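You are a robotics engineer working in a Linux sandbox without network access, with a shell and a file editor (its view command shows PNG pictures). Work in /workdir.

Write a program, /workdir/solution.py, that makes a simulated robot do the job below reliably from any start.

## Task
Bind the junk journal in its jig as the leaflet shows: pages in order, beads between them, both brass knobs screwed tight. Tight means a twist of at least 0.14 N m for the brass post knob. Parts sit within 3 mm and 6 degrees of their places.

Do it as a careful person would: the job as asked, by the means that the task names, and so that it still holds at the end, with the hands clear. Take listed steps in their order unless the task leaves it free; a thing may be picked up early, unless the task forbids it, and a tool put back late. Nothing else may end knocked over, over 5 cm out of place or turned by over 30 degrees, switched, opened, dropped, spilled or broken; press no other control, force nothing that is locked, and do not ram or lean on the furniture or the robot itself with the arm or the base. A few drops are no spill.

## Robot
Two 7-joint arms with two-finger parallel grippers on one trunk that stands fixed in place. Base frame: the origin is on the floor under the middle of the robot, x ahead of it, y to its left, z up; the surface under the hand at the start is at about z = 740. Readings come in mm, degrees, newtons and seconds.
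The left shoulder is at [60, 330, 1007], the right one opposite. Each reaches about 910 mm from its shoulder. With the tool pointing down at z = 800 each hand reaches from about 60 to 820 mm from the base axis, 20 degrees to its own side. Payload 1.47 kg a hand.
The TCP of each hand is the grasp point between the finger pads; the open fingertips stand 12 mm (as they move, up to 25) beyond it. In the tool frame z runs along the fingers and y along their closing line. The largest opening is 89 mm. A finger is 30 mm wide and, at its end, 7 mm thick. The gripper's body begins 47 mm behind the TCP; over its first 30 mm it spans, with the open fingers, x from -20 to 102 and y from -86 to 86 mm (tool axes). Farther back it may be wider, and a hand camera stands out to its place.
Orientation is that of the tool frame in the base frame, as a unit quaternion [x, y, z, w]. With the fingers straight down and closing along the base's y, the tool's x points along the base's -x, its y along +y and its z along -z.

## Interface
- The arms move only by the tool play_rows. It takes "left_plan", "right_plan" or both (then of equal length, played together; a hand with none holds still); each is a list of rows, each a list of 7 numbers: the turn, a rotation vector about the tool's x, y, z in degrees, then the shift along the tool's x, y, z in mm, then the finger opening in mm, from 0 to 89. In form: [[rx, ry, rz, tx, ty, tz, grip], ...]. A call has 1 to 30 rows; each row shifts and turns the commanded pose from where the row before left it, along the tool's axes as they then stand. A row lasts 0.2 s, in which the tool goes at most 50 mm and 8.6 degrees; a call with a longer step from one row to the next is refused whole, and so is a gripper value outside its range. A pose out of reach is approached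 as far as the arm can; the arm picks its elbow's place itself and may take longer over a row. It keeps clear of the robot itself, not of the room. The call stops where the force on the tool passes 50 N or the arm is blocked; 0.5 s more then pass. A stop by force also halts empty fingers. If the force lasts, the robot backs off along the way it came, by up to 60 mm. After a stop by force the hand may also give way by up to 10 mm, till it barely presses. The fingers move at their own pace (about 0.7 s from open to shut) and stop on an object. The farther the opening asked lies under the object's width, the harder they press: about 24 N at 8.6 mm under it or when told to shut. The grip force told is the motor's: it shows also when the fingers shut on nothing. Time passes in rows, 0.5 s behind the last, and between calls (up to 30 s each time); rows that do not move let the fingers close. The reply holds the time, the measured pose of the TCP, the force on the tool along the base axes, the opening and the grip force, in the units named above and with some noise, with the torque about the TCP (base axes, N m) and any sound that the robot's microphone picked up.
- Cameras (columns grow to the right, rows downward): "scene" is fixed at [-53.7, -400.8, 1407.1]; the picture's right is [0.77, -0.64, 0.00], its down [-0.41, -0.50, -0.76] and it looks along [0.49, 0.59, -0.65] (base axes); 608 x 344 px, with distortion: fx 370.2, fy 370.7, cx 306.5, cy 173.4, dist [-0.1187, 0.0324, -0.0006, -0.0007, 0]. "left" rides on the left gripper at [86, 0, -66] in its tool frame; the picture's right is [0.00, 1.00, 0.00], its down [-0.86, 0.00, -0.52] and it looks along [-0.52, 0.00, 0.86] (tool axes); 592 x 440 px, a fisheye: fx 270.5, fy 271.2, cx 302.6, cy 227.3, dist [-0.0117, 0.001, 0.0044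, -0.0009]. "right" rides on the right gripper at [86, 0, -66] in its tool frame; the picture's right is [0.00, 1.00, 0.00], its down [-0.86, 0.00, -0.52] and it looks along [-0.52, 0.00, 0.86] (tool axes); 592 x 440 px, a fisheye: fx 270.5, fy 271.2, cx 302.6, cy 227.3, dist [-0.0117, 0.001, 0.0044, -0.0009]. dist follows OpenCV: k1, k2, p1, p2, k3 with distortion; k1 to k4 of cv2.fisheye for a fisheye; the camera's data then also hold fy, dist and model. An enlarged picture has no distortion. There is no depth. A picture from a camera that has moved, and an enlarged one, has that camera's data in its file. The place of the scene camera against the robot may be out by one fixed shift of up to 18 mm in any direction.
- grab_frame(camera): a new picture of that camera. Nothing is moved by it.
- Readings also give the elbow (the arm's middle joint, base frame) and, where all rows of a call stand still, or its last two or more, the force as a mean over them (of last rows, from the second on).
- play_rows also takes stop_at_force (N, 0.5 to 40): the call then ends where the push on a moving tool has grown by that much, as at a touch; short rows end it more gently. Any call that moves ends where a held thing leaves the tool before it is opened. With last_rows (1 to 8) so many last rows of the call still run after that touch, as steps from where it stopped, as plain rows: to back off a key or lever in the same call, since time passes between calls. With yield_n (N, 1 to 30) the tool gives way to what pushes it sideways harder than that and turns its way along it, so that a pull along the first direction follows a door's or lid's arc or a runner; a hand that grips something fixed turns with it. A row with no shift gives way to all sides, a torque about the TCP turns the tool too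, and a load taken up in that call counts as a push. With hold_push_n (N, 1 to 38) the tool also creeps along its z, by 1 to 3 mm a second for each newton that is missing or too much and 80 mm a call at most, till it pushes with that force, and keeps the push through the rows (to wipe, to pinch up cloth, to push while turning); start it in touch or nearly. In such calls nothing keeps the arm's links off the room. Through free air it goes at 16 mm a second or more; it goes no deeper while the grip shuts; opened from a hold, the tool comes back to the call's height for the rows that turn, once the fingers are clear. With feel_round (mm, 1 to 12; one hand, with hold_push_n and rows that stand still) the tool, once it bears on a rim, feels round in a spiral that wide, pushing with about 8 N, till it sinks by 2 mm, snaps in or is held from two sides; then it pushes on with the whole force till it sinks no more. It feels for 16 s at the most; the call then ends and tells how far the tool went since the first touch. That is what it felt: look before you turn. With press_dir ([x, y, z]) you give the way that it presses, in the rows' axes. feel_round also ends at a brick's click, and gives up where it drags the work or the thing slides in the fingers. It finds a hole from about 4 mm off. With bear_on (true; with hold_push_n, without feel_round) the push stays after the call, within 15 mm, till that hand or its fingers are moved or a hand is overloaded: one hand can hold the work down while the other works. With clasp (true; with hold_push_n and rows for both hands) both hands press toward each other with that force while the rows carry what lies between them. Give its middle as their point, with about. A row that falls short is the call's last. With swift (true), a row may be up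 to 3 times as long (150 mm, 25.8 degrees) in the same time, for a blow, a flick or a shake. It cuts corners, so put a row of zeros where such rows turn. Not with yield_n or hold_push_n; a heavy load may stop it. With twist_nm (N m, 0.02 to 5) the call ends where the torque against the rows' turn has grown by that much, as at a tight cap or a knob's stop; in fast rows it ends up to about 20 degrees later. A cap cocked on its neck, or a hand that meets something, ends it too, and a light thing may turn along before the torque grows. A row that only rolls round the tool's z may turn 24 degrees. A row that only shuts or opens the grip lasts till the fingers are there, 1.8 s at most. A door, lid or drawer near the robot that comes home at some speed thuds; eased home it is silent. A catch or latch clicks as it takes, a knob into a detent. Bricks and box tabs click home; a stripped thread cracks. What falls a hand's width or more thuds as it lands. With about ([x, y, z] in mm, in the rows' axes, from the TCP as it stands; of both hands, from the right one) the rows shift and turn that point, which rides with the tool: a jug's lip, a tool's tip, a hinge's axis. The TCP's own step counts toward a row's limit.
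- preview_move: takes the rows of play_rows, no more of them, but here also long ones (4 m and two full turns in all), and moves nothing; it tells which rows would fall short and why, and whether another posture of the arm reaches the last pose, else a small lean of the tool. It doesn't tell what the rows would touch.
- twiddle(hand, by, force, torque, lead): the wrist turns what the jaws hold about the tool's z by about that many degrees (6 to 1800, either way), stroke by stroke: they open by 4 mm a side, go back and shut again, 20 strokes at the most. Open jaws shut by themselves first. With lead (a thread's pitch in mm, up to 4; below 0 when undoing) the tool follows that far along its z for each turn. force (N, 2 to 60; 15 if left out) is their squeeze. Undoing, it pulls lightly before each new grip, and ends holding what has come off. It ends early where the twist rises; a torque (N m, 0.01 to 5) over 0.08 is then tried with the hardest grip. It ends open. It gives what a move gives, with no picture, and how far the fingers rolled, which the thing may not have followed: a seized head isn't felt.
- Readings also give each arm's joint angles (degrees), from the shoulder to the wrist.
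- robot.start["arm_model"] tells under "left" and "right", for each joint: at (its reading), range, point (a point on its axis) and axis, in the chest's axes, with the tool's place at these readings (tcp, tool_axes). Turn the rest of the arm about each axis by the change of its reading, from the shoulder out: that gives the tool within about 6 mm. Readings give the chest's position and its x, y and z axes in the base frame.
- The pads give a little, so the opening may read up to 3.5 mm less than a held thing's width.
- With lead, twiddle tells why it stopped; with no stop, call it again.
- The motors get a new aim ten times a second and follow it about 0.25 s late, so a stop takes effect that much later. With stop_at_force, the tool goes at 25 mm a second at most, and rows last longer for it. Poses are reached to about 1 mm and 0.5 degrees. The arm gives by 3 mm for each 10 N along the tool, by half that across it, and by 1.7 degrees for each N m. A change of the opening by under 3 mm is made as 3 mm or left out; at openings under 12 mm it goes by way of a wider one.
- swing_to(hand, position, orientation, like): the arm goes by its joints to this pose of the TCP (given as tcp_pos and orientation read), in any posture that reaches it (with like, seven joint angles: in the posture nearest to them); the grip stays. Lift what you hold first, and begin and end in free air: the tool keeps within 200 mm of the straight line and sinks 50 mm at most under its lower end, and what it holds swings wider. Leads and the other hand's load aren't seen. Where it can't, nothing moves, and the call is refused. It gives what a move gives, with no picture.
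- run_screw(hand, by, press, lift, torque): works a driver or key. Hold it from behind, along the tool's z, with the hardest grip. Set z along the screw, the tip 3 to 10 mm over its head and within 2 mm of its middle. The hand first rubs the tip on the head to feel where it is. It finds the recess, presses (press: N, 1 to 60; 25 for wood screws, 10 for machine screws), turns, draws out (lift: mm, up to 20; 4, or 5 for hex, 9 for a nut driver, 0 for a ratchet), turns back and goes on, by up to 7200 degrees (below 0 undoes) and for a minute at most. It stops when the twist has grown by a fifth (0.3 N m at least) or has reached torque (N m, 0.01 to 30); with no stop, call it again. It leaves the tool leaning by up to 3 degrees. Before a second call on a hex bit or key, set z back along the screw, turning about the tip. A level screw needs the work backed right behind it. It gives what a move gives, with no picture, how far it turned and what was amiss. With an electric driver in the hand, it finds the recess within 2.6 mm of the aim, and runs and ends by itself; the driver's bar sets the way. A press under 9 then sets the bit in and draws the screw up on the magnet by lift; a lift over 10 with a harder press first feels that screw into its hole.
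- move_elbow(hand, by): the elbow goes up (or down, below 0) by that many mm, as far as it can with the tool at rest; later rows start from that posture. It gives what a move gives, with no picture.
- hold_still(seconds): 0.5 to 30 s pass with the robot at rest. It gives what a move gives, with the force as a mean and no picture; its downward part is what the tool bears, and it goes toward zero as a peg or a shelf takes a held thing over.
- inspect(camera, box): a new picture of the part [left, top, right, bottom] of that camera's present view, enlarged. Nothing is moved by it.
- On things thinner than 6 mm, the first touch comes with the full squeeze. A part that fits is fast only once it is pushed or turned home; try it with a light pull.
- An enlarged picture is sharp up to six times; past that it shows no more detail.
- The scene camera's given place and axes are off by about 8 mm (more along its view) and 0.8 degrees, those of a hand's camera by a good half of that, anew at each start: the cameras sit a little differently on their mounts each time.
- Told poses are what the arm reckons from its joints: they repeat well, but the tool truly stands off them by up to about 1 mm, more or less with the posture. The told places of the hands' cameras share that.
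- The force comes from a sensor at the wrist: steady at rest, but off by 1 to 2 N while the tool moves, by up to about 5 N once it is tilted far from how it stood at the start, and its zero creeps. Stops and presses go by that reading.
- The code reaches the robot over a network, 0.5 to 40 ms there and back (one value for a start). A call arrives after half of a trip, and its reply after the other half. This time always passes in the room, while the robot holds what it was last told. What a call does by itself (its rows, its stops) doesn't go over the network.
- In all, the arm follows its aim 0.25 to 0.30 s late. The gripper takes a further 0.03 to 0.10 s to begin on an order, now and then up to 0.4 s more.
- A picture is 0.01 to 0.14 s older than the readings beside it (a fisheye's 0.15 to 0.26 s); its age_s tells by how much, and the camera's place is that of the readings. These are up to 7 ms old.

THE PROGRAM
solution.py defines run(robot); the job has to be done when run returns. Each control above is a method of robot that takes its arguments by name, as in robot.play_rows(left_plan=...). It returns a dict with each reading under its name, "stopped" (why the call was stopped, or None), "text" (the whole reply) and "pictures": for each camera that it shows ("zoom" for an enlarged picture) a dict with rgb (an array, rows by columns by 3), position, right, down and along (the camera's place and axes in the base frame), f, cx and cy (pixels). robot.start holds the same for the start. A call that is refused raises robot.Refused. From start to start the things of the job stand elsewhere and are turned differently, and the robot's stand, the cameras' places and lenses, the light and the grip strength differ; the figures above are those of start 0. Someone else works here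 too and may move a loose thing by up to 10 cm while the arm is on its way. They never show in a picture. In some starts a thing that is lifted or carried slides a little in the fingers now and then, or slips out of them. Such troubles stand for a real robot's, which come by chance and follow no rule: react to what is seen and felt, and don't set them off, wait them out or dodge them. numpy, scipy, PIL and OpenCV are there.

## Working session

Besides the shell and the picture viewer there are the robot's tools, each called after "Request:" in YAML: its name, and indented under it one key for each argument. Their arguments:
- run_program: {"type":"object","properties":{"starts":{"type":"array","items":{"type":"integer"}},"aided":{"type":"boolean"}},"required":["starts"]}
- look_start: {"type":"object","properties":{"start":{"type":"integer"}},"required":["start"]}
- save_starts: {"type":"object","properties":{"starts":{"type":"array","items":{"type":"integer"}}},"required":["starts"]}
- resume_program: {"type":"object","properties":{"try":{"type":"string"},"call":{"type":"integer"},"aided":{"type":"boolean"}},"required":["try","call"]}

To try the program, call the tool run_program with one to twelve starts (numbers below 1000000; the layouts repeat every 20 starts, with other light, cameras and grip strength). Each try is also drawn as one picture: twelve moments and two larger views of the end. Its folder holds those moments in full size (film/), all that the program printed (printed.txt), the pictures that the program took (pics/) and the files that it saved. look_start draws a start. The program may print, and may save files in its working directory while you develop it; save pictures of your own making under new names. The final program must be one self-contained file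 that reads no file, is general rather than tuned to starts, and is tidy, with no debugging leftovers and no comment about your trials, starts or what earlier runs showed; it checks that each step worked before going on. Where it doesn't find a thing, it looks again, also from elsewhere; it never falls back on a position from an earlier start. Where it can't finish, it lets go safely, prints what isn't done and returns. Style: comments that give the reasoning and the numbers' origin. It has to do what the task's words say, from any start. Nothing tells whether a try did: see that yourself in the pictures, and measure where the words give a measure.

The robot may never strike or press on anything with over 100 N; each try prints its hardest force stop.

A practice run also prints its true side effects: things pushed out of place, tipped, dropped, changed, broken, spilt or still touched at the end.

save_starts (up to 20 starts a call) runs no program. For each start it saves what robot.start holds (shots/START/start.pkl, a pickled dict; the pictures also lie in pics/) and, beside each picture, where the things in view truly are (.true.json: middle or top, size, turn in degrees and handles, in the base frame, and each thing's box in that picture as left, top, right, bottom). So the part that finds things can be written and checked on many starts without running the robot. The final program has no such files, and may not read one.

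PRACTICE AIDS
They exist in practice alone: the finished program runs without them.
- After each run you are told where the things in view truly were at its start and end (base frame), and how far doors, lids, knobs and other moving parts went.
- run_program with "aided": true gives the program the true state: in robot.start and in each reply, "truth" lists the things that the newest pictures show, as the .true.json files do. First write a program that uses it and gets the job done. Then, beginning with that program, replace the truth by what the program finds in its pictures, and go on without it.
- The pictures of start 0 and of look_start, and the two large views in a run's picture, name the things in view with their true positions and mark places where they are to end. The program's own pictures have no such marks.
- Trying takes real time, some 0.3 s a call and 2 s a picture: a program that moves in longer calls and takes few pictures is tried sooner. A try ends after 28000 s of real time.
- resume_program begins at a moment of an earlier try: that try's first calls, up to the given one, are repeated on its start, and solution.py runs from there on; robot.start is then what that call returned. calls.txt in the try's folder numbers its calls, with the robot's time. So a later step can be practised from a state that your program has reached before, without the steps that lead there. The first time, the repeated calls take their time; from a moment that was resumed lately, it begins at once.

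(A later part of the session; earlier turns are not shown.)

```bash
cd /workdir/dev; ls -la . src; wc -l src/*.py; cat build.sh; cat src/00_head.py
```

```text
.:
total 76
drwxr-xr-x 3 agent agent 4096 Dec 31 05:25 .
drwxr-xr-x 8 agent agent 4096 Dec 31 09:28 ..
-rw-r--r-- 1 agent agent 2752 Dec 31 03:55 base.py
-rwxr-xr-x 1 agent agent  182 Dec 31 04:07 build.sh
-rw-r--r-- 1 agent agent 2727 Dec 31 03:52 bundle.py
-rw-r--r-- 1 agent agent 2764 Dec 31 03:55 cam.py
-rw-r--r-- 1 agent agent 2128 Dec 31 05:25 debug_tail.py
-rw-r--r-- 1 agent agent 3588 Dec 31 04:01 geo.py
-rw-r--r-- 1 agent agent 1419 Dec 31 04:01 geo2.py
-rwxr-xr-x 1 agent agent  173 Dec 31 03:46 mk.sh
-rw-r--r-- 1 agent agent  278 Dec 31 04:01 mount0.pkl
-rw-r--r-- 1 agent agent  686 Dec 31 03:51 plot.py
-rw-r--r-- 1 agent agent 1382 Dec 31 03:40 sheet.py
drwxr-xr-x 2 agent agent 4096 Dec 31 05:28 src
-rw-r--r-- 1 agent agent 1027 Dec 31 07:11 t.py
-rw-r--r-- 1 agent agent 1504 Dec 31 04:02 t_find.py
-rw-r--r-- 1 agent agent 2136 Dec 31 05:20 vz.py
-rw-r--r-- 1 agent agent 1289 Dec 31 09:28 x_a.py
-rw-r--r-- 1 agent agent 1320 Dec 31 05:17 x_id.py

src:
total 68
drwxr-xr-x 2 agent agent  4096 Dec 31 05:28 .
drwxr-xr-x 3 agent agent  4096 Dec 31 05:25 ..
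-rw-r--r-- 1 agent agent  4700 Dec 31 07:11 00_head.py
-rw-r--r-- 1 agent agent 15063 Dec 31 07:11 10_vision.py
-rw-r--r-- 1 agent agent  5922 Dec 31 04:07 20_find.py
-rw-r--r-- 1 agent agent  8287 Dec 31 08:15 30_hand.py
-rw-r--r-- 1 agent agent  3648 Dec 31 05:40 40_measure.py
-rw-r--r-- 1 agent agent 11937 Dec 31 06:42 50_job.py
  106 src/00_head.py
  347 src/10_vision.py
  112 src/20_find.py
  179 src/30_hand.py
   76 src/40_measure.py
  244 src/50_job.py
 1064 total
#!/bin/bash
cd /workdir/dev; cat src/*.py > ../solution.py; [ "$1" = final ] || cat debug_tail.py $1 >> ../solution.py; python3 -m py_compile ../solution.py && rm -rf ../__pycache__
"""Binds the junk journal in its jig, as the leaflet shows."""

import math
from dataclasses import dataclass
from functools import partial

import cv2
import numpy as np
from scipy.optimize import least_squares
from scipy.spatial.transform import Rotation

# --------------------------------------------------------------------------------------
# The kit. Lengths are in mm, measured on calibrated close-ups and by touch.
#
# A leaf (page or cover) has its origin on its top face, midway between its two holes. Its x
# runs along the spine, its y from the button toward the spine. The jig has the frame of the
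# back cover in it. A bead or knob has its origin in the middle of its top.
# --------------------------------------------------------------------------------------


@dataclass(frozen=True)
class Leaf:
    name: str
    corners: tuple          # (low x, low y), (high x, high y)
    height: float           # of the board itself
    radius: float           # of its button, by which it is carried
    button_height: float
    scrap_turn: float       # degrees by which its white scrap is glued on askew
    colour: tuple           # this and the next two: RGB in daylight, for finding it
    button_colour: tuple
    motif: tuple            # blots on the scrap: (x, y, half length, half width, colour)


@dataclass(frozen=True)
class Puck:
    name: str
    radius: float
    height: float


PAGE_CORNERS = ((-49.5, -119.0), (49.5, 15.0))
COVER_CORNERS = ((-52.5, -122.0), (52.5, 18.0))
TRAY_BROWN, SCRAP_WHITE, TEAL = (132, 104, 76), (200, 203, 200), (62, 98, 112)
FOLIAGE = (-11, -43, 7, 14, (125, 150, 120))

CREAM = Leaf("cream page", PAGE_CORNERS, 2.0, 12.0, 9.0, -2.0, (196, 198, 180), (150, 152, 140),
             ((-10, -42, 14, 17, (120, 145, 118)), (12, -47, 19, 9, (115, 140, 112))))
PINK = Leaf("pink page", PAGE_CORNERS, 2.0, 12.0, 9.0, -1.0, (190, 142, 154), (125, 92, 104),
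            ((15, -47, 14, 14, (185, 115, 105)), FOLIAGE))
BLUE = Leaf("blue page", PAGE_CORNERS, 2.0, 12.0, 9.0, 0.0, (108, 145, 190), (72, 98, 130),
            ((9, -45, 9, 22, (70, 105, 160)), (-5, -45, 9, 15, (70, 105, 160))))
BROWN = Leaf("brown page", PAGE_CORNERS, 2.0, 12.0, 9.0, 1.0, (130, 104, 76), (88, 69, 57),
             ((19, -46, 12, 10, (152, 58, 84)), FOLIAGE))
FRONT = Leaf("front cover", COVER_CORNERS, 3.0, 14.0, 11.0, 2.0, TEAL, (92, 70, 58),
             ((15, -46, 14, 14, (135, 115, 175)), FOLIAGE))
BACK = Leaf("back cover", COVER_CORNERS, 3.0, 12.0, 9.0, 0.0, TEAL, (92, 70, 58), ())
BEAD = Puck("bead", 9.5, 9.0)
KNOB = Puck("knob", 11.0, 13.0)

# The leaflet's steps 3, 5, 7, 9 and 11. Two beads go on before each; the knobs are step 12.
LEAVES = (CREAM, PINK, BLUE, BROWN, FRONT)

POST_X = (-30.0, 30.0)
POST_RADIUS, POST_HEIGHT, POST_DOME = 2.5, 64.5, 1.0
HOLE_RADIUS = 3.2
BUTTON_Y = -92.0
DOT_OFFSET, DOT_RADIUS, DOT_DEPTH = 2.5, 1.0, 1.2
SCRAP_Y, SCRAP_HALF = -45.0, np.array([40.0, 28.0])
BEAD_BORE, BEAD_WALL, BEAD_BEVEL = 3.235, 9.45, 1.02     # mean radii: the bead is faceted
KNOB_WALL, KNOB_BEVEL = 10.97, 1.02
JIG_BLOCK = 28.0            # length of the corner blocks along the back cover's rim
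JIG_MARGIN = 14.0           # the jig's base stands out this far round the back cover
BACK_BEVEL = 0.8
TABLE_Z = 740.0             # given with the robot; what matters is felt again by touch
TRAY_Z, BACK_Z = TABLE_Z + 6.0, TABLE_Z + 18.0

# --------------------------------------------------------------------------------------
# The robot
# --------------------------------------------------------------------------------------

FINGERS_DOWN = np.diag([-1.0, 1.0, -1.0])
FINGER_WIDTH = 30.0
# A finger's thickness against the distance back from its tip, with 2 mm to spare.
FINGER_PROFILE = ((0.0, 10.0, 12.0, 30.0, 45.0), (9.0, 9.0, 14.0, 18.0, 45.0))
FISHEYE_CIRCLE = 290.0      # radius of the lit part of a hand camera's picture, in pixels
FAINT_EDGE = 2.0            # grey levels a pixel: about twice what the grain alone gives
# Pointing down, a hand gets about 715 mm from its shoulder's axis; keep off full stretch.
REACH = 695.0
TIP_GAP = 0.8               # fingertips stay this far over the surface that a part lies on
POST_GAP = 12.0             # whatever travels over the jig stays this far over the posts


def finger_reach(opening):
    """How far the fingertips stand beyond the TCP, as felt on the table at these openings."""
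    return float(np.interp(opening, (0, 14, 19, 28, 35, 45, 60, 89),
                           (24.3, 25.4, 25.5, 25.2, 24.7, 24.0, 21.3, 12.3)))


class Miss(Exception):
    """One attempt at a step went wrong; the step can be tried again."""


class GiveUp(Exception):
    """The job cannot be finished."""
```

```bash
cd /workdir/dev; cat src/10_vision.py src/20_find.py
```

```text
# --------------------------------------------------------------------------------------
# Geometry
# --------------------------------------------------------------------------------------

def spin(degrees):
    """The matrix of a turn about z."""
    return turn([0.0, 0.0, degrees])


def turn(vector):
    """The matrix of a rotation vector in degrees."""
    return Rotation.from_rotvec(np.radians(vector)).as_matrix()


def wrap(degrees):
    return (degrees + 180.0) % 360.0 - 180.0


def unit(v):
    return v / (np.linalg.norm(v, axis=-1, keepdims=True) + 1e-12)


class Pose:
    """A place `p` and axes `R` (columns). Called with local points, it gives outer ones."""

    def __init__(self, p, R=None):
        self.p = np.array(p, float)
        self.R = np.eye(3) if R is None else np.array(R, float)

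    def __call__(self, points):
        return np.asarray(points, float) @ self.R.T + self.p

    def __matmul__(self, other):
        return Pose(self(other.p), self.R @ other.R)

    def inverse(self):
        return Pose(-self.R.T @ self.p, self.R.T)

    def moved(self, step):
        """Shifted by step[:3] and turned about its own origin by step[3:] (outer axes)."""
        return Pose(self.p + step[:3], turn(step[3:6]) @ self.R)

    def step_to(self, other):
        return np.r_[other.p - self.p,
                     Rotation.from_matrix(other.R @ self.R.T).as_rotvec(degrees=True)]

    @property
    def yaw(self):
        return math.degrees(math.atan2(-self.R[0, 1], self.R[1, 1]))

    @property
    def tilt(self):
        return math.degrees(math.acos(min(1.0, abs(self.R[2, 2]))))


# --------------------------------------------------------------------------------------
# Pictures
# --------------------------------------------------------------------------------------

class View:
    """A hand camera's picture (fisheye or enlarged) with the hand's state at that moment."""

    def __init__(self, picture, tool, opening, mount):
        self.rgb = picture["rgb"].astype(np.float32)
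        self.lens = {k: v for k, v in picture.items() if k != "rgb"}
        self.tool, self.opening = tool, opening
        self.camera = tool @ mount
        self.smooth = cv2.GaussianBlur(self.rgb, (0, 0), 0.9)

    def project(self, points):
        lens = self.lens
        x, y, z = np.moveaxis(self.camera.inverse()(points), -1, 0)
        if lens.get("model") == "fisheye":
            r = np.hypot(x, y) + 1e-9
            a = np.arctan2(r, z)
            scale = a * np.polyval([*lens["dist"][::-1], 1.0], a * a) / r
        else:
            scale = 1.0 / np.maximum(z, 1e-3)
        return np.stack([lens["cx"] + lens["f"] * x * scale,
                         lens["cy"] + lens.get("fy", lens["f"]) * y * scale], -1)

    def scale(self, point):
        """Pixels per mm at a point."""
        across = self.project(np.array([point, point + self.camera.R[:, 0]]))
        return float(np.linalg.norm(across[1] - across[0]))

    def shows(self, points, margin=3.0):
        """Which points lie in the picture and are not behind the hand's own fingers or body."""
        uv = self.project(points)
        rows, cols = self.rgb.shape[:2]
        seen = (uv > margin).all(-1) & (uv < [cols - 1 - margin, rows - 1 - margin]).all(-1)
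        if self.lens.get("model") == "fisheye":
            centre = [self.lens["cx"], self.lens["cy"]]
            seen &= np.linalg.norm(uv - centre, axis=-1) < FISHEYE_CIRCLE - margin
        to_tool = self.tool.inverse()
        eye = to_tool(self.camera.p)
        sight = to_tool(points) - eye
        half, tip = self.opening / 2, finger_reach(self.opening)
        for x in (16.0, 5.0, -5.0, -16.0):
            part = (x - eye[0]) / np.minimum(sight[..., 0], -1e-6)
            y = np.abs(eye[1] + part * sight[..., 1])
            back = tip - (eye[2] + part * sight[..., 2])
            thick = np.interp(back, *FINGER_PROFILE)
            finger = (back > -1.0) & (y > half - 1.0) & (y < half + thick)
            seen &= ~((part < 1.0) & (finger | (back > 45.0) & (y < 75.0)))
        return seen

    @staticmethod
    def sample(image, uv):
        uv = uv.astype(np.float32)
        return cv2.remap(image, uv[..., 0], uv[..., 1], cv2.INTER_LINEAR,
                         borderMode=cv2.BORDER_REPLICATE)

    def colour(self, points):
        """The median colour at those of the points that show, or None."""
        points = points[self.shows(points)]
        if len(points) < 3:
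            return None
        return np.median(self.sample(self.smooth, self.project(points)[None])[0], axis=0)


# --------------------------------------------------------------------------------------
# Edge models. An outline is a function of the eye's place in the thing's own frame. It
# returns groups of edge points, each with the edge's direction there.
# --------------------------------------------------------------------------------------

def ring(centre, radius, count):
    a = (np.arange(count) + 0.5) * 2 * np.pi / count
    out = np.stack([np.cos(a), np.sin(a), 0 * a], 1)
    return np.array(centre, float) + radius * out, np.cross([0, 0, 1.0], out)


def stretch(a, b, count):
    a, b = np.array(a, float), np.array(b, float)
    return np.linspace(a, b, count), np.tile(unit(b - a), (count, 1))


def brink(edge, eye, hollow=False):
    """The part of a face's counterclockwise rim whose wall the eye cannot see. Only there is
    the rim a single clean edge; elsewhere the wall's foot runs close beside it."""
    points, along = edge
    outward = np.cross(along, [0, 0, 1.0]) * (-1 if hollow else 1)
    hidden = (outward * unit(eye - points)).sum(1) < 0.03
    return points[hidden], along[hidden]


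def join(edges):
    return tuple(np.concatenate(part) for part in zip(*edges))


def sides(low, high, z, inset, count):
    """The four sides of a rectangle, counterclockwise, without their ends."""
    (x0, y0), (x1, y1) = low, high
    return [stretch([x0 + inset, y0, z], [x1 - inset, y0, z], count),
            stretch([x1, y0 + inset, z], [x1, y1 - inset, z], count),
            stretch([x1 - inset, y1, z], [x0 + inset, y1, z], count),
            stretch([x0, y1 - inset, z], [x0, y0 + inset, z], count)]


def flanks(foot, radius, low, high, eye, count):
    """The two lines along which the eye's sight grazes an upright cylinder."""
    toward = (eye - foot)[:2]
    aside = math.acos(min(1.0, radius / np.linalg.norm(toward)))
    edges = []
    for a in math.atan2(toward[1], toward[0]) + np.array([-aside, aside]):
        at = foot + radius * np.array([math.cos(a), math.sin(a), 0.0])
        edges.append(stretch(at + [0, 0, low], at + [0, 0, high], count))
    return join(edges)


def post_outline(eye, bare, top=(0.0, 0.0, 0.0)):
    """A post, from its top: the flanks over `bare` mm, and the flat dome, which is a ball
    once heights are stretched."""
    top = np.array(top, float)
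    centre, stretched = top - [0, 0, POST_DOME], np.array([1.0, 1.0, POST_RADIUS / POST_DOME])
    sight = unit((eye - centre) * stretched)
    side = unit(np.cross(sight, [0, 0, 1.0]))
    up = np.cross(side, sight)
    a = np.linspace(0.05, np.pi - 0.05, 24)[:, None]
    dome = (centre + POST_RADIUS * (np.cos(a) * side + np.sin(a) * up) / stretched,
            unit((np.cos(a) * up - np.sin(a) * side) / stretched))
    return [flanks(top, POST_RADIUS, -bare, -POST_DOME, eye, 16), dome]


def posts_outline(eye, bare):
    """Both posts, in the jig's frame."""
    return [group for x in POST_X for group in post_outline(eye, bare, (x, 0.0, POST_HEIGHT))]


def button_dots(leaf):
    return [ring([x, BUTTON_Y + y, leaf.button_height - DOT_DEPTH], DOT_RADIUS, 8)
            for x in (-DOT_OFFSET, DOT_OFFSET) for y in (-DOT_OFFSET, DOT_OFFSET)]


def jig_outline(eye):
    """The empty jig: the back cover's rim between the corner blocks, its button, the posts."""
    rim = sides(*BACK.corners, -BACK_BEVEL, JIG_BLOCK, 24)
    return [join([brink(side, eye) for side in rim]), join(button_dots(BACK)),
            *posts_outline(eye, POST_HEIGHT - 20.0)]


def leaf_outline(leaf, eye):
    """A page or cover: its rim, its white scrap, its two holes and its button's dots."""
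    rim = [brink(side, eye) for side in sides(*leaf.corners, 0.0, 8.0, 22)]
    scrap = Pose([0.0, SCRAP_Y, 0.0], spin(leaf.scrap_turn))
    points, along = join(sides(-SCRAP_HALF, SCRAP_HALF, 0.0, 2.0, 18))
    holes = [brink(ring([x, 0, 0], HOLE_RADIUS, 32), eye, hollow=True) for x in POST_X]
    return [join(rim), (scrap(points), along @ scrap.R.T), join(holes), join(button_dots(leaf))]


def facing(edge, eye, least):
    """The part of a counterclockwise ring that turns toward the eye by more than `least`."""
    points, along = edge
    near = (np.cross(along, [0, 0, 1.0])[:, :2] * unit((eye - points)[:, :2])).sum(1) > least
    return points[near], along[near]


def bead_outline(eye):
    """A bead, from the middle of its top: the bore's rim, the two rims of the upper bevel and
    the wall's foot. On the far side the bevel's rims run together, so they are left out."""
    return [ring([0, 0, 0], BEAD_BORE, 40),
            facing(ring([0, 0, -BEAD_BEVEL], BEAD_WALL, 64), eye, -0.5),
            facing(ring([0, 0, 0], BEAD_WALL - BEAD_BEVEL, 40), eye, -0.5),
            facing(ring([0, 0, BEAD_BEVEL - BEAD.height], BEAD_WALL, 48), eye, 0.2)]


def knob_outline(eye):
    """A knob, from the middle of its top: the two rims of its bevel."""
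    return [ring([0, 0, 0], KNOB_WALL - KNOB_BEVEL, 64),
            facing(ring([0, 0, -KNOB_BEVEL], KNOB_WALL, 64), eye, -0.3)]


# --------------------------------------------------------------------------------------
# Fitting edge models to pictures
# --------------------------------------------------------------------------------------

def visible_edges(view, outline, pose):
    """The outline's points that show: (local points, pixels, pixel normals, group numbers)."""
    groups = outline(pose.inverse()(view.camera.p))
    points, along = join(groups)
    group = np.concatenate([np.full(len(g[0]), i) for i, g in enumerate(groups)])
    keep = view.shows(pose(points))
    points, along, group = points[keep], along[keep], group[keep]
    uv = view.project(pose(points))
    tangent = unit(view.project(pose(points + 0.1 * along)) - uv)
    return points, uv, tangent[:, ::-1] * [1, -1], group


def nearest_steps(view, uv, normal, reach):
    """Across each expected edge, the strongest colour step within `reach` pixels, nearer
    ones preferred: (its offset in pixels, its steepness in grey levels a pixel)."""
    s = np.arange(-math.ceil(2 * reach) - 2, math.ceil(2 * reach) + 3) * 0.5
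    line = uv[:, None] + s[:, None] * normal[:, None]
    tangent = (normal[:, ::-1] * [1, -1])[:, None]
    profile = sum(view.sample(view.smooth, line + k * tangent) for k in (-1, 0, 1)) / 3
    steep = np.linalg.norm(profile[:, 2:] - profile[:, :-2], axis=2)
    left, mid, right = steep[:, :-2], steep[:, 1:-1], steep[:, 2:]
    s = s[2:-2]
    merit = np.where((mid >= left) & (mid > right), mid, 0.0) * np.exp(-(s / reach) ** 2)
    at = np.arange(len(uv)), merit.argmax(1)
    bend = np.minimum(left[at] - 2 * mid[at] + right[at], -1e-6)
    offset = s[at[1]] + 0.5 * np.clip(0.5 * (left[at] - right[at]) / bend, -1, 1)
    return offset, np.where(merit[at] > 0, mid[at], 0.0)


def trace(view, outline, pose, reach_mm):
    """Finds the outline's edges near where the pose puts them. Returns a function that gives
    their weighted misfit in mm for another pose."""
    points, uv, normal, _ = visible_edges(view, outline, pose)
    if not len(points):
        return lambda other: np.zeros(0)
    scale = view.scale(pose(points.mean(0)))
    offset, steep = nearest_steps(view, uv, normal, max(1.5, reach_mm * scale))
    found = uv + offset[:, None] * normal
    weight = steep ** 2 / (steep ** 2 + FAINT_EDGE ** 2) / scale
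    return lambda other: weight * ((view.project(other(points)) - found) * normal).sum(1)


def support(view, outline, pose):
    """For each group of the outline, the share of its points in view that lie on an edge."""
    points, uv, normal, group = visible_edges(view, outline, pose)
    count = len(outline(pose.inverse()(view.camera.p)))
    if not len(points):
        return np.zeros(count)
    near = max(1.0, 0.25 * view.scale(pose(points.mean(0))))
    offset, steep = nearest_steps(view, uv, normal, 2.5 * near)
    good = (np.abs(offset) < near) & (steep > FAINT_EDGE)
    return np.bincount(group, good, count) / np.maximum(np.bincount(group, None, count), 6)


def solve(misfit, spread, reach_mm):
    """The step of least robust misfit. `spread` is how far each unknown may be expected to
    stray (0 holds it); misfit(step) returns the edges' misfit and the unknowns' strayings."""
    spread = np.array(spread, float)
    free = spread > 0
    soft = max(0.12, 0.25 * reach_mm)

    def residuals(x):
        step = np.zeros(len(spread))
        step[free] = x
        edges, stray = misfit(step)
        robust = np.sign(edges) * np.sqrt(np.log1p((edges / soft) ** 2))
        return np.concatenate([robust, stray[free] / spread[free]])

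    step = np.zeros(len(spread))
    step[free] = least_squares(residuals, step[free], max_nfev=15).x
    return step


def fit(views, outline, start, spread, reaches=(1.5, 0.8, 0.4)):
    """Draws a pose onto the edges in the views, with an ever shorter reach (mm)."""
    total = np.zeros(6)
    for reach in reaches:
        traces = [trace(view, outline, start.moved(total), reach) for view in views]

        def misfit(step):
            pose = start.moved(total + step)
            return np.concatenate([t(pose) for t in traces]), total + step

        total = total + solve(misfit, spread, reach)
    return start.moved(total)


def search(view, outline, poses, span, pitch):
    """Of the given poses, each also shifted level on a grid of +-span mm, the one whose outline
    lies best on edges of the right direction. This gives `fit` a start that it can trust."""
    grid = np.arange(-span, span + 1e-6, pitch)
    shifts = np.stack(np.meshgrid(grid, grid, [0.0]), -1).reshape(-1, 3)
    blur = max(1.0, 0.5 * pitch * view.scale(poses[0].p))
    image = cv2.GaussianBlur(view.rgb, (0, 0), blur)
    slopes = [cv2.Sobel(image, cv2.CV_32F, *d, scale=blur / 8) for d in ((1, 0), (0, 1))]
    best, best_merit = poses[0], -np.inf
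    for pose in poses:
        points, _, normal, _ = visible_edges(view, outline, pose)
        if len(points) < 12:
            continue
        uv = view.project(pose(points) + shifts[:, None])
        du, dv = (view.sample(slope, uv) for slope in slopes)
        nu, nv = normal.astype(np.float32).T[..., None]
        across = np.linalg.norm(du * nu + dv * nv, axis=2)
        lengthwise = np.linalg.norm(du * nv - dv * nu, axis=2)
        merit = ((across - lengthwise) / (across + lengthwise + 3 * FAINT_EDGE)).mean(1)
        if merit.max() > best_merit:
            best_merit, best = merit.max(), Pose(pose.p + shifts[merit.argmax()], pose.R)
    return best


# --------------------------------------------------------------------------------------
# Finding things in wide pictures, by matching painted likenesses on a plan of the table
# --------------------------------------------------------------------------------------

def plan(view, centre, half, z, pitch):
    """The picture laid flat on the level z: (image, where it is valid, its points). Columns
    run along the base's x and rows along its y."""
    x, y = (c + np.arange(-h, h + 1e-6, pitch) for c, h in zip(centre, half))
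    points = np.stack(np.meshgrid(x, y, [z]), -1)[:, :, 0]
    return view.sample(view.rgb, view.project(points)), view.shows(points), points


def hues(rgb):
    """Brightness and two colour ratios as logarithms, so that a colour cast or a shadow only
    adds a constant. Brightness varies most with the light and so counts least."""
    r, g, b = np.moveaxis(np.log(np.asarray(rgb, np.float32) + 8.0), -1, 0)
    return np.stack([0.17 * (r + g + b), r - g, b - g], -1)


def leaf_likeness(leaf, pitch):
    """A leaf with a strip of tray round it, in hues; its middle is the leaf's middle."""
    (x0, y0), (x1, y1) = leaf.corners
    margin = JIG_MARGIN if leaf is BACK else 7.0
    nx, ny = (2 * int((size / 2 + margin) / pitch) + 1 for size in (x1 - x0, y1 - y0))
    x, y = np.meshgrid(*((np.arange(4 * n) - (4 * n - 1) / 2) * pitch / 4 for n in (nx, ny)))
    y = y + (y0 + y1) / 2
    image = np.full(x.shape + (3,), TRAY_BROWN, np.float32)
    image[(abs(x) < x1) & (y > y0) & (y < y1)] = leaf.colour
    if leaf.motif:
        image[(abs(x) < SCRAP_HALF[0]) & (abs(y - SCRAP_Y) < SCRAP_HALF[1])] = SCRAP_WHITE
    for cx, cy, rx, ry, colour in leaf.motif:
        image[np.hypot((x - cx) / rx, (y - cy) / ry) < 1] = colour
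    image[np.hypot(x, y - BUTTON_Y) < leaf.radius + 1] = leaf.button_colour
    return hues(cv2.resize(image, (nx, ny), interpolation=cv2.INTER_AREA))


def find_leaves(view, leaves, centre, half, z, ignore=None):
    """The best match of each leaf, lying any way round on the level z: {leaf: (score, pose)}.
    `ignore` tells for points whether a leaf's middle cannot be there."""
    pitch = 3.0
    image, valid, points = plan(view, centre, half, z, pitch / 2)
    image = hues(cv2.GaussianBlur(image, (0, 0), 0.8))
    image[~valid] = hues(TRAY_BROWN)
    likeness = {leaf: leaf_likeness(leaf, pitch) for leaf in leaves}
    best = {leaf: (-1.0, None) for leaf in leaves}
    for angle in np.arange(-90.0, 90.0, 6.0):
        R = spin(angle)[:2, :2]
        reach = np.abs(R.T) @ half
        nx, ny = (2 * reach / pitch).astype(int) + 1
        corner = np.array(centre[:2]) - R @ reach
        to_plan = np.c_[2 * R, (corner - points[0, 0, :2]) / (pitch / 2)]
        turned = cv2.warpAffine(image, to_plan, (nx, ny), borderValue=hues(TRAY_BROWN).tolist(),
                                flags=cv2.INTER_LINEAR | cv2.WARP_INVERSE_MAP)
        # A little fixed grain keeps blank areas from matching everything perfectly.
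        turned += np.random.default_rng(0).normal(0, 0.01, turned.shape).astype(np.float32)
        for leaf, template in likeness.items():
            rows, cols = template.shape[:2]
            u, v = np.meshgrid(np.arange(nx - cols + 1), np.arange(ny - rows + 1))
            middles = corner + pitch * np.stack([u + cols // 2, v + rows // 2], -1) @ R.T
            barred = ignore(middles) if ignore else False
            for flip in (0, 180):
                score = cv2.matchTemplate(turned, template[::-1, ::-1] if flip else template,
                                          cv2.TM_CCOEFF_NORMED)
                score = np.where(barred, -1.0, score)
                at = np.unravel_index(score.argmax(), score.shape)
                if score[at] > best[leaf][0]:
                    middle = Pose([*middles[at], z], spin(angle + flip))
                    best[leaf] = float(score[at]), middle @ Pose(-leaf_middle(leaf))
    return best


def leaf_middle(leaf):
    return np.array([0.0, (leaf.corners[0][1] + leaf.corners[1][1]) / 2, 0.0])


def peaks(score, points, least, apart):
    """The places of a score map's maxima over `least`, best first."""
    top = (score >= cv2.dilate(score, np.ones((apart, apart), np.uint8))) & (score > least)
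    return sorted(zip(score[top].tolist(), points[top]), key=lambda peak: -peak[0])


def find_pucks(view, puck, centre, half, z):
    """Likely beads or knobs with their tops on the level z: [(score, place)], best first."""
    image, valid, points = plan(view, centre, half, z, 1.0)
    image = hues(cv2.GaussianBlur(image, (0, 0), 0.7))
    r = np.hypot(*np.mgrid[-16:17, -16:17])

    def mean(layer, inner, outer):
        zone = ((r >= inner) & (r < outer)).astype(np.float32)
        return cv2.filter2D(layer, -1, zone / zone.sum())

    def band(layer, inner, outer):
        middle = mean(layer, inner, outer)
        return middle, np.sqrt(np.maximum(mean(layer * layer, inner, outer) - middle ** 2, 0))

    light, red, blue = np.moveaxis(image, -1, 0)
    if puck is BEAD:
        # An even, pale ring of bare wood with a dark bore, lighter than what is round it.
        face, uneven = band(light, 4.5, 8.0)
        score = np.minimum(face - mean(light, 0.0, 2.5), 2.5 * (face - mean(light, 10.5, 14.0)))
        wooden = (mean(blue, 4.5, 8.0) < 0.1) & (mean(red, 4.5, 8.0) > -0.1)
        score = np.where(wooden, score - uneven, 0.0)
    else:
        # Brass, dull or shining, has far less blue than the wood, and about as much red.
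        face, uneven = band(-blue, 0.0, 9.0)
        wood = np.maximum(mean(-blue, 13.0, 16.0), np.percentile(-blue[valid], 35))
        redness = np.abs(mean(red, 0.0, 9.0) - np.median(red[valid]))
        score = face - wood - 0.5 * uneven - np.maximum(redness - 0.15, 0.0)
    score = score * cv2.erode(valid.astype(np.uint8), np.ones((15, 15), np.uint8))
    return peaks(score.astype(np.float32), points, 0.08, 17)
```

```bash
cd /workdir/dev; cat src/30_hand.py src/40_measure.py
```

```text
# --------------------------------------------------------------------------------------
# One arm with its gripper and camera
# --------------------------------------------------------------------------------------

def upright(place, yaw):
    """A tool pose with the fingers straight down. At yaw 0 they close along the base's y and
    the camera is on the robot's side."""
    return Pose(place, spin(yaw) @ FINGERS_DOWN)


def raised(pose, by):
    return Pose(pose.p + [0.0, 0.0, by], pose.R)


def at_height(pose, z):
    return raised(pose, z - pose.p[2])


class Hand:
    def __init__(self, robot, readings, side):
        self.robot, self.readings, self.side = robot, readings, side
        self.order = self.opening
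        self.home, self.aim, self.doubt = self.pose, self.pose, 1.0
        self.shoulder = np.add(readings["chest position"], readings["arm_model"][side]["point"][0])
        picture = readings["pictures"][side]
        axes = np.array([picture[axis] for axis in ("right", "down", "along")]).T
        camera = Pose(picture["position"], Rotation.from_matrix(axes).as_matrix())
        self.mount = self.pose.inverse() @ camera

    @property
    def pose(self):
        axes = Rotation.from_quat(self.readings[self.side + "_orientation"]).as_matrix()
        return Pose(self.readings[self.side + "_tcp_pos"], axes)

    @property
    def opening(self):
        return self.readings[self.side + "_grip_width"]

    @property
    def push(self):
        """The upward force on the tool."""
        return self.readings[self.side + "_force"][2]

    def stretch(self, place):
        return float(np.linalg.norm(place[:2] - self.shoulder[:2]))

    def within_reach(self, place):
        """The nearest place to this one that the hand gets to while pointing down."""
        away = np.append(place[:2] - self.shoulder[:2], 0.0)
        return place + unit(away) * (np.clip(self.stretch(place), 230.0, REACH - 15.0)
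                                     - self.stretch(place))

    def mid_yaw(self, place):
        """The yaw in the middle of the wrist's range: the camera faces away from the shoulder.
        The elbow stands outward, which turns the forearm inward by about 12 degrees."""
        away = place - self.shoulder
        return math.degrees(math.atan2(away[1], away[0])) + np.sign(self.shoulder[1]) * 168.0

    def unwound(self, place, yaw):
        return self.mid_yaw(place) + wrap(yaw - self.mid_yaw(place))

    def easy_yaw(self, place, yaw):
        """The nearest yaw that keeps the wrist 25 degrees off its stops."""
        return self.mid_yaw(place) + float(np.clip(wrap(yaw - self.mid_yaw(place)), -150.0, 150.0))

    # ---- moving ----

    def call(self, control, **arguments):
        reply = getattr(self.robot, control)(**arguments)
        self.readings.update(reply)
        return reply

    def play(self, rows, **options):
        """Plays rows of six numbers at the ordered opening; tells whether they were stopped."""
        for first in range(0, len(rows), 30):
            some = self.rounded(rows[first:first + 30])
            plan_rows = [[*row, float(self.order)] for row in some.tolist()]
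            reply = self.call("play_rows", **{self.side + "_plan": plan_rows}, **options)
            self.reckon(some, exact=not reply["stopped"])
            if reply["stopped"]:
                return True
        return False

    @staticmethod
    def rounded(rows):
        """The robot rounds each shift to 0.1 mm, so each row takes over the remainder."""
        rows, rest = np.array(rows, float), np.zeros(3)
        for row in rows:
            wanted = row[3:] + rest
            row[3:] = np.round(wanted, 1)
            rest = (wanted - row[3:]) @ turn(row[:3])
        return rows

    def reckon(self, rows, exact):
        """Keeps track of the commanded pose, from which the next rows count. The arm ends each
        move about 0.35 mm off it, anew each time, so steering by the last reading alone would
        add that scatter twice. A one-number Kalman filter blends rows and readings instead;
        `doubt` is its variance in units of that scatter's."""
        for row in rows:
            self.aim = self.aim @ Pose(row[3:], turn(row[:3]))
        off = self.aim.step_to(self.pose)
        way = np.linalg.norm(rows[:, 3:], axis=1).sum()
        if not exact or np.linalg.norm(off[:3]) > 2.5 or np.linalg.norm(off[3:]) > 1.0:
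            self.aim, self.doubt = self.pose, 1.0
        elif way > 2.0:
            self.doubt += 0.03 + (way / 250.0) ** 2
            self.doubt /= self.doubt + 1.0
            self.aim = self.aim.moved(self.doubt * off)

    def rows(self, start, end, step):
        """Rows along the straight line between two poses, at most `step` mm and 8 degrees each.
        They turn the way round that the wrist allows."""
        swing = self.unwound(end.p, end.yaw) - self.unwound(start.p, start.yaw)
        if abs(swing) > 150.0:
            half = Pose((start.p + end.p) / 2, spin(swing / 2) @ start.R)
            return self.rows(start, half, step) + self.rows(half, end, step)
        twist = Rotation.from_matrix(start.R.T @ end.R).as_rotvec(degrees=True)
        shift = end.p - start.p
        count = math.ceil(max(1.0, np.linalg.norm(shift) / step, np.linalg.norm(twist) / 8.0))
        return [[*twist / count, *(start.R @ turn(twist * i / count)).T @ shift / count]
                for i in range(count)]

    def go(self, *poses, step=40.0):
        """Through free air by way of the poses. Two rows of rest end it, as a picture is up to
        0.26 s old and has to show the hand standing still."""
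        for _ in range(3):
            way = (self.aim,) + poses
            rows = [row for a, b in zip(way, way[1:]) for row in self.rows(a, b, step)]
            stopped = self.play(rows + [[0.0] * 6] * 2)
            off = self.pose.inverse() @ poses[-1]
            if np.linalg.norm(off.p) < 2.5 and Rotation.from_matrix(off.R).magnitude() < 0.02:
                return
            if stopped and "force" in self.readings["stopped"]:
                break
            poses = poses[-1:]
        raise Miss(f"the {self.side} hand did not get to {np.round(poses[-1].p)}")

    def feel(self, target, step, force):
        """Toward the target till the push grows by `force`; tells whether it touched. The stop
        comes 0.25 s late, so the step per row sets how hard the touch gets."""
        return self.play(self.rows(self.aim, target, step), stop_at_force=force)

    def stir(self, centre, radius):
        """Once round a small level circle and back to its centre."""
        way = [self.aim, *(Pose(p, centre.R) for p in ring(centre.p, radius, 8)[0]), centre]
        self.play([row for a, b in zip(way, way[1:]) for row in self.rows(a, b, 2.0)])

    def grip(self, opening):
        self.order = opening
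        self.play([[0.0] * 6] * 2)

    def holds(self, part):
        """The pads give, so the opening reads up to 3.5 mm under the width of what they hold."""
        return self.order < self.opening - 2.0 and -4.5 < self.opening - 2 * part.radius < 1.5

    # ---- looking ----

    def view(self, picture):
        return View(picture, self.pose, self.opening, self.mount)

    def wide(self):
        return self.view(self.call("grab_frame", camera=self.side)["pictures"][self.side])

    def close_up(self, points, margin):
        """An enlarged picture of the points, with `margin` mm round them. After a long move the
        arm creeps on by a millimetre for about a second, and pictures lag the readings."""
        self.call("hold_still", seconds=1.0)
        fisheye = self.view(self.robot.start["pictures"][self.side])
        rows, cols = fisheye.rgb.shape[:2]
        points = np.array(points, float).reshape(-1, 3)
        uv = fisheye.project(points)
        # Under a sixth of the picture's width, enlarging shows no more detail.
        half = np.ptp(uv, axis=0).max() / 2 + margin * fisheye.scale(points.mean(0))
        half = min(max(half, cols / 12), rows / 2)
        middle = np.clip((uv.min(0) + uv.max(0)) / 2, half, [cols - half, rows - half])
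        box = [int(v) for v in (*middle - half, *middle + half)]
        return self.view(self.call("inspect", camera=self.side, box=box)["pictures"]["zoom"])


# --------------------------------------------------------------------------------------
# Measuring things in close-ups
# --------------------------------------------------------------------------------------

def outline_of(part):
    if isinstance(part, Leaf):
        return partial(leaf_outline, part)
    return bead_outline if part is BEAD else knob_outline


def extent(part):
    """Points round a part, in its own frame, for framing a close-up."""
    if isinstance(part, Leaf):
        (x0, y0), (x1, y1) = part.corners
        return np.array([[x, y, 0.0] for x in (x0, x1) for y in (y0, y1)])
    return ring([0, 0, 0], part.radius, 4)[0]


def handle(part):
    """The point between the fingertips when the part is held, in the part's frame."""
    if isinstance(part, Leaf):
        return np.array([0.0, BUTTON_Y, TIP_GAP])
    return np.array([0.0, 0.0, TIP_GAP - part.height + (1.5 if part is KNOB else 0.0)])


def grasp(part):
    """The tool's pose in the frame of the part that it holds. The fingers close along a leaf's
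    length, so that its weight cannot pivot it between them."""
    return upright(handle(part) + [0, 0, finger_reach(2 * part.radius)], 270.0 if isinstance(part, Leaf) else 20.0)


def measure(view, part, guess, span, spread, turns=(0.0,)):
    """The part's pose, from a guess within `span` mm; None unless its edges bear it out."""
    outline = outline_of(part)
    pivot = Pose(leaf_middle(part) if isinstance(part, Leaf) else [0, 0, 0])
    starts = [guess @ pivot @ Pose([0, 0, 0], spin(a)) @ pivot.inverse() for a in turns]
    start = search(view, outline, starts, span, max(0.5, span / 12))
    pose = fit([view], outline, start, spread, (2.0, 1.2, 0.7, 0.4))
    shares = support(view, outline, pose)
    return pose if np.sort(shares)[-2:].min() > 0.55 and shares.mean() > 0.55 else None


def measure_posts(view, jig, bare, span):
    """The jig's pose from its two posts, of which `bare` mm show; None if one is not there."""
    outline = partial(posts_outline, bare=bare)
    starts = [Pose(jig.p, spin(a) @ jig.R) for a in np.arange(-span, span + 0.1, 1.0)]
    pose = fit([view], outline, search(view, outline, starts, span, 0.5), (3, 3, 0, 0, 0, 3),
               (0.9, 0.6, 0.4))
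    return pose if support(view, outline, pose).reshape(2, 2).mean(1).min() > 0.45 else None


def measure_post(view, top, bare):
    """The place of one post's top, from a guess within 4 mm; None if it is not there."""
    outline = partial(post_outline, bare=bare)
    pose = fit([view], outline, search(view, outline, [Pose(top)], 4.0, 0.4), (3, 3, 0, 0, 0, 0),
               (0.8, 0.5, 0.4))
    return pose.p if support(view, outline, pose).mean() > 0.5 else None


def solve_mount(mount, sightings, leaf_z):
    """The camera's true pose on the tool, from sightings (tool pose, leaf's pose in the camera)
    of one level leaf whose height was felt. Returns it with each sighting's misfit in mm."""
    middle = Pose(leaf_middle(CREAM))
    first = sightings[0][0] @ mount @ sightings[0][1] @ middle

    def misfits(x):
        leaf = Pose([first.p[0] + x[6], first.p[1] + x[7], leaf_z], spin(first.yaw + x[8]))
        offs = [leaf.inverse() @ tool @ mount.moved(x) @ seen @ middle for tool, seen in sightings]
        # Readings and fits are good to about 0.1 mm and 0.06 degrees: a degree weighs 1.5 mm.
        return np.array([[*off.p, *1.5 * Rotation.from_matrix(off.R).as_rotvec(degrees=True)]
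                         for off in offs])

    x = least_squares(lambda x: misfits(x).ravel(), np.zeros(9), loss="soft_l1", f_scale=0.2).x
    return mount.moved(x), np.abs(misfits(x)).max(1)
```

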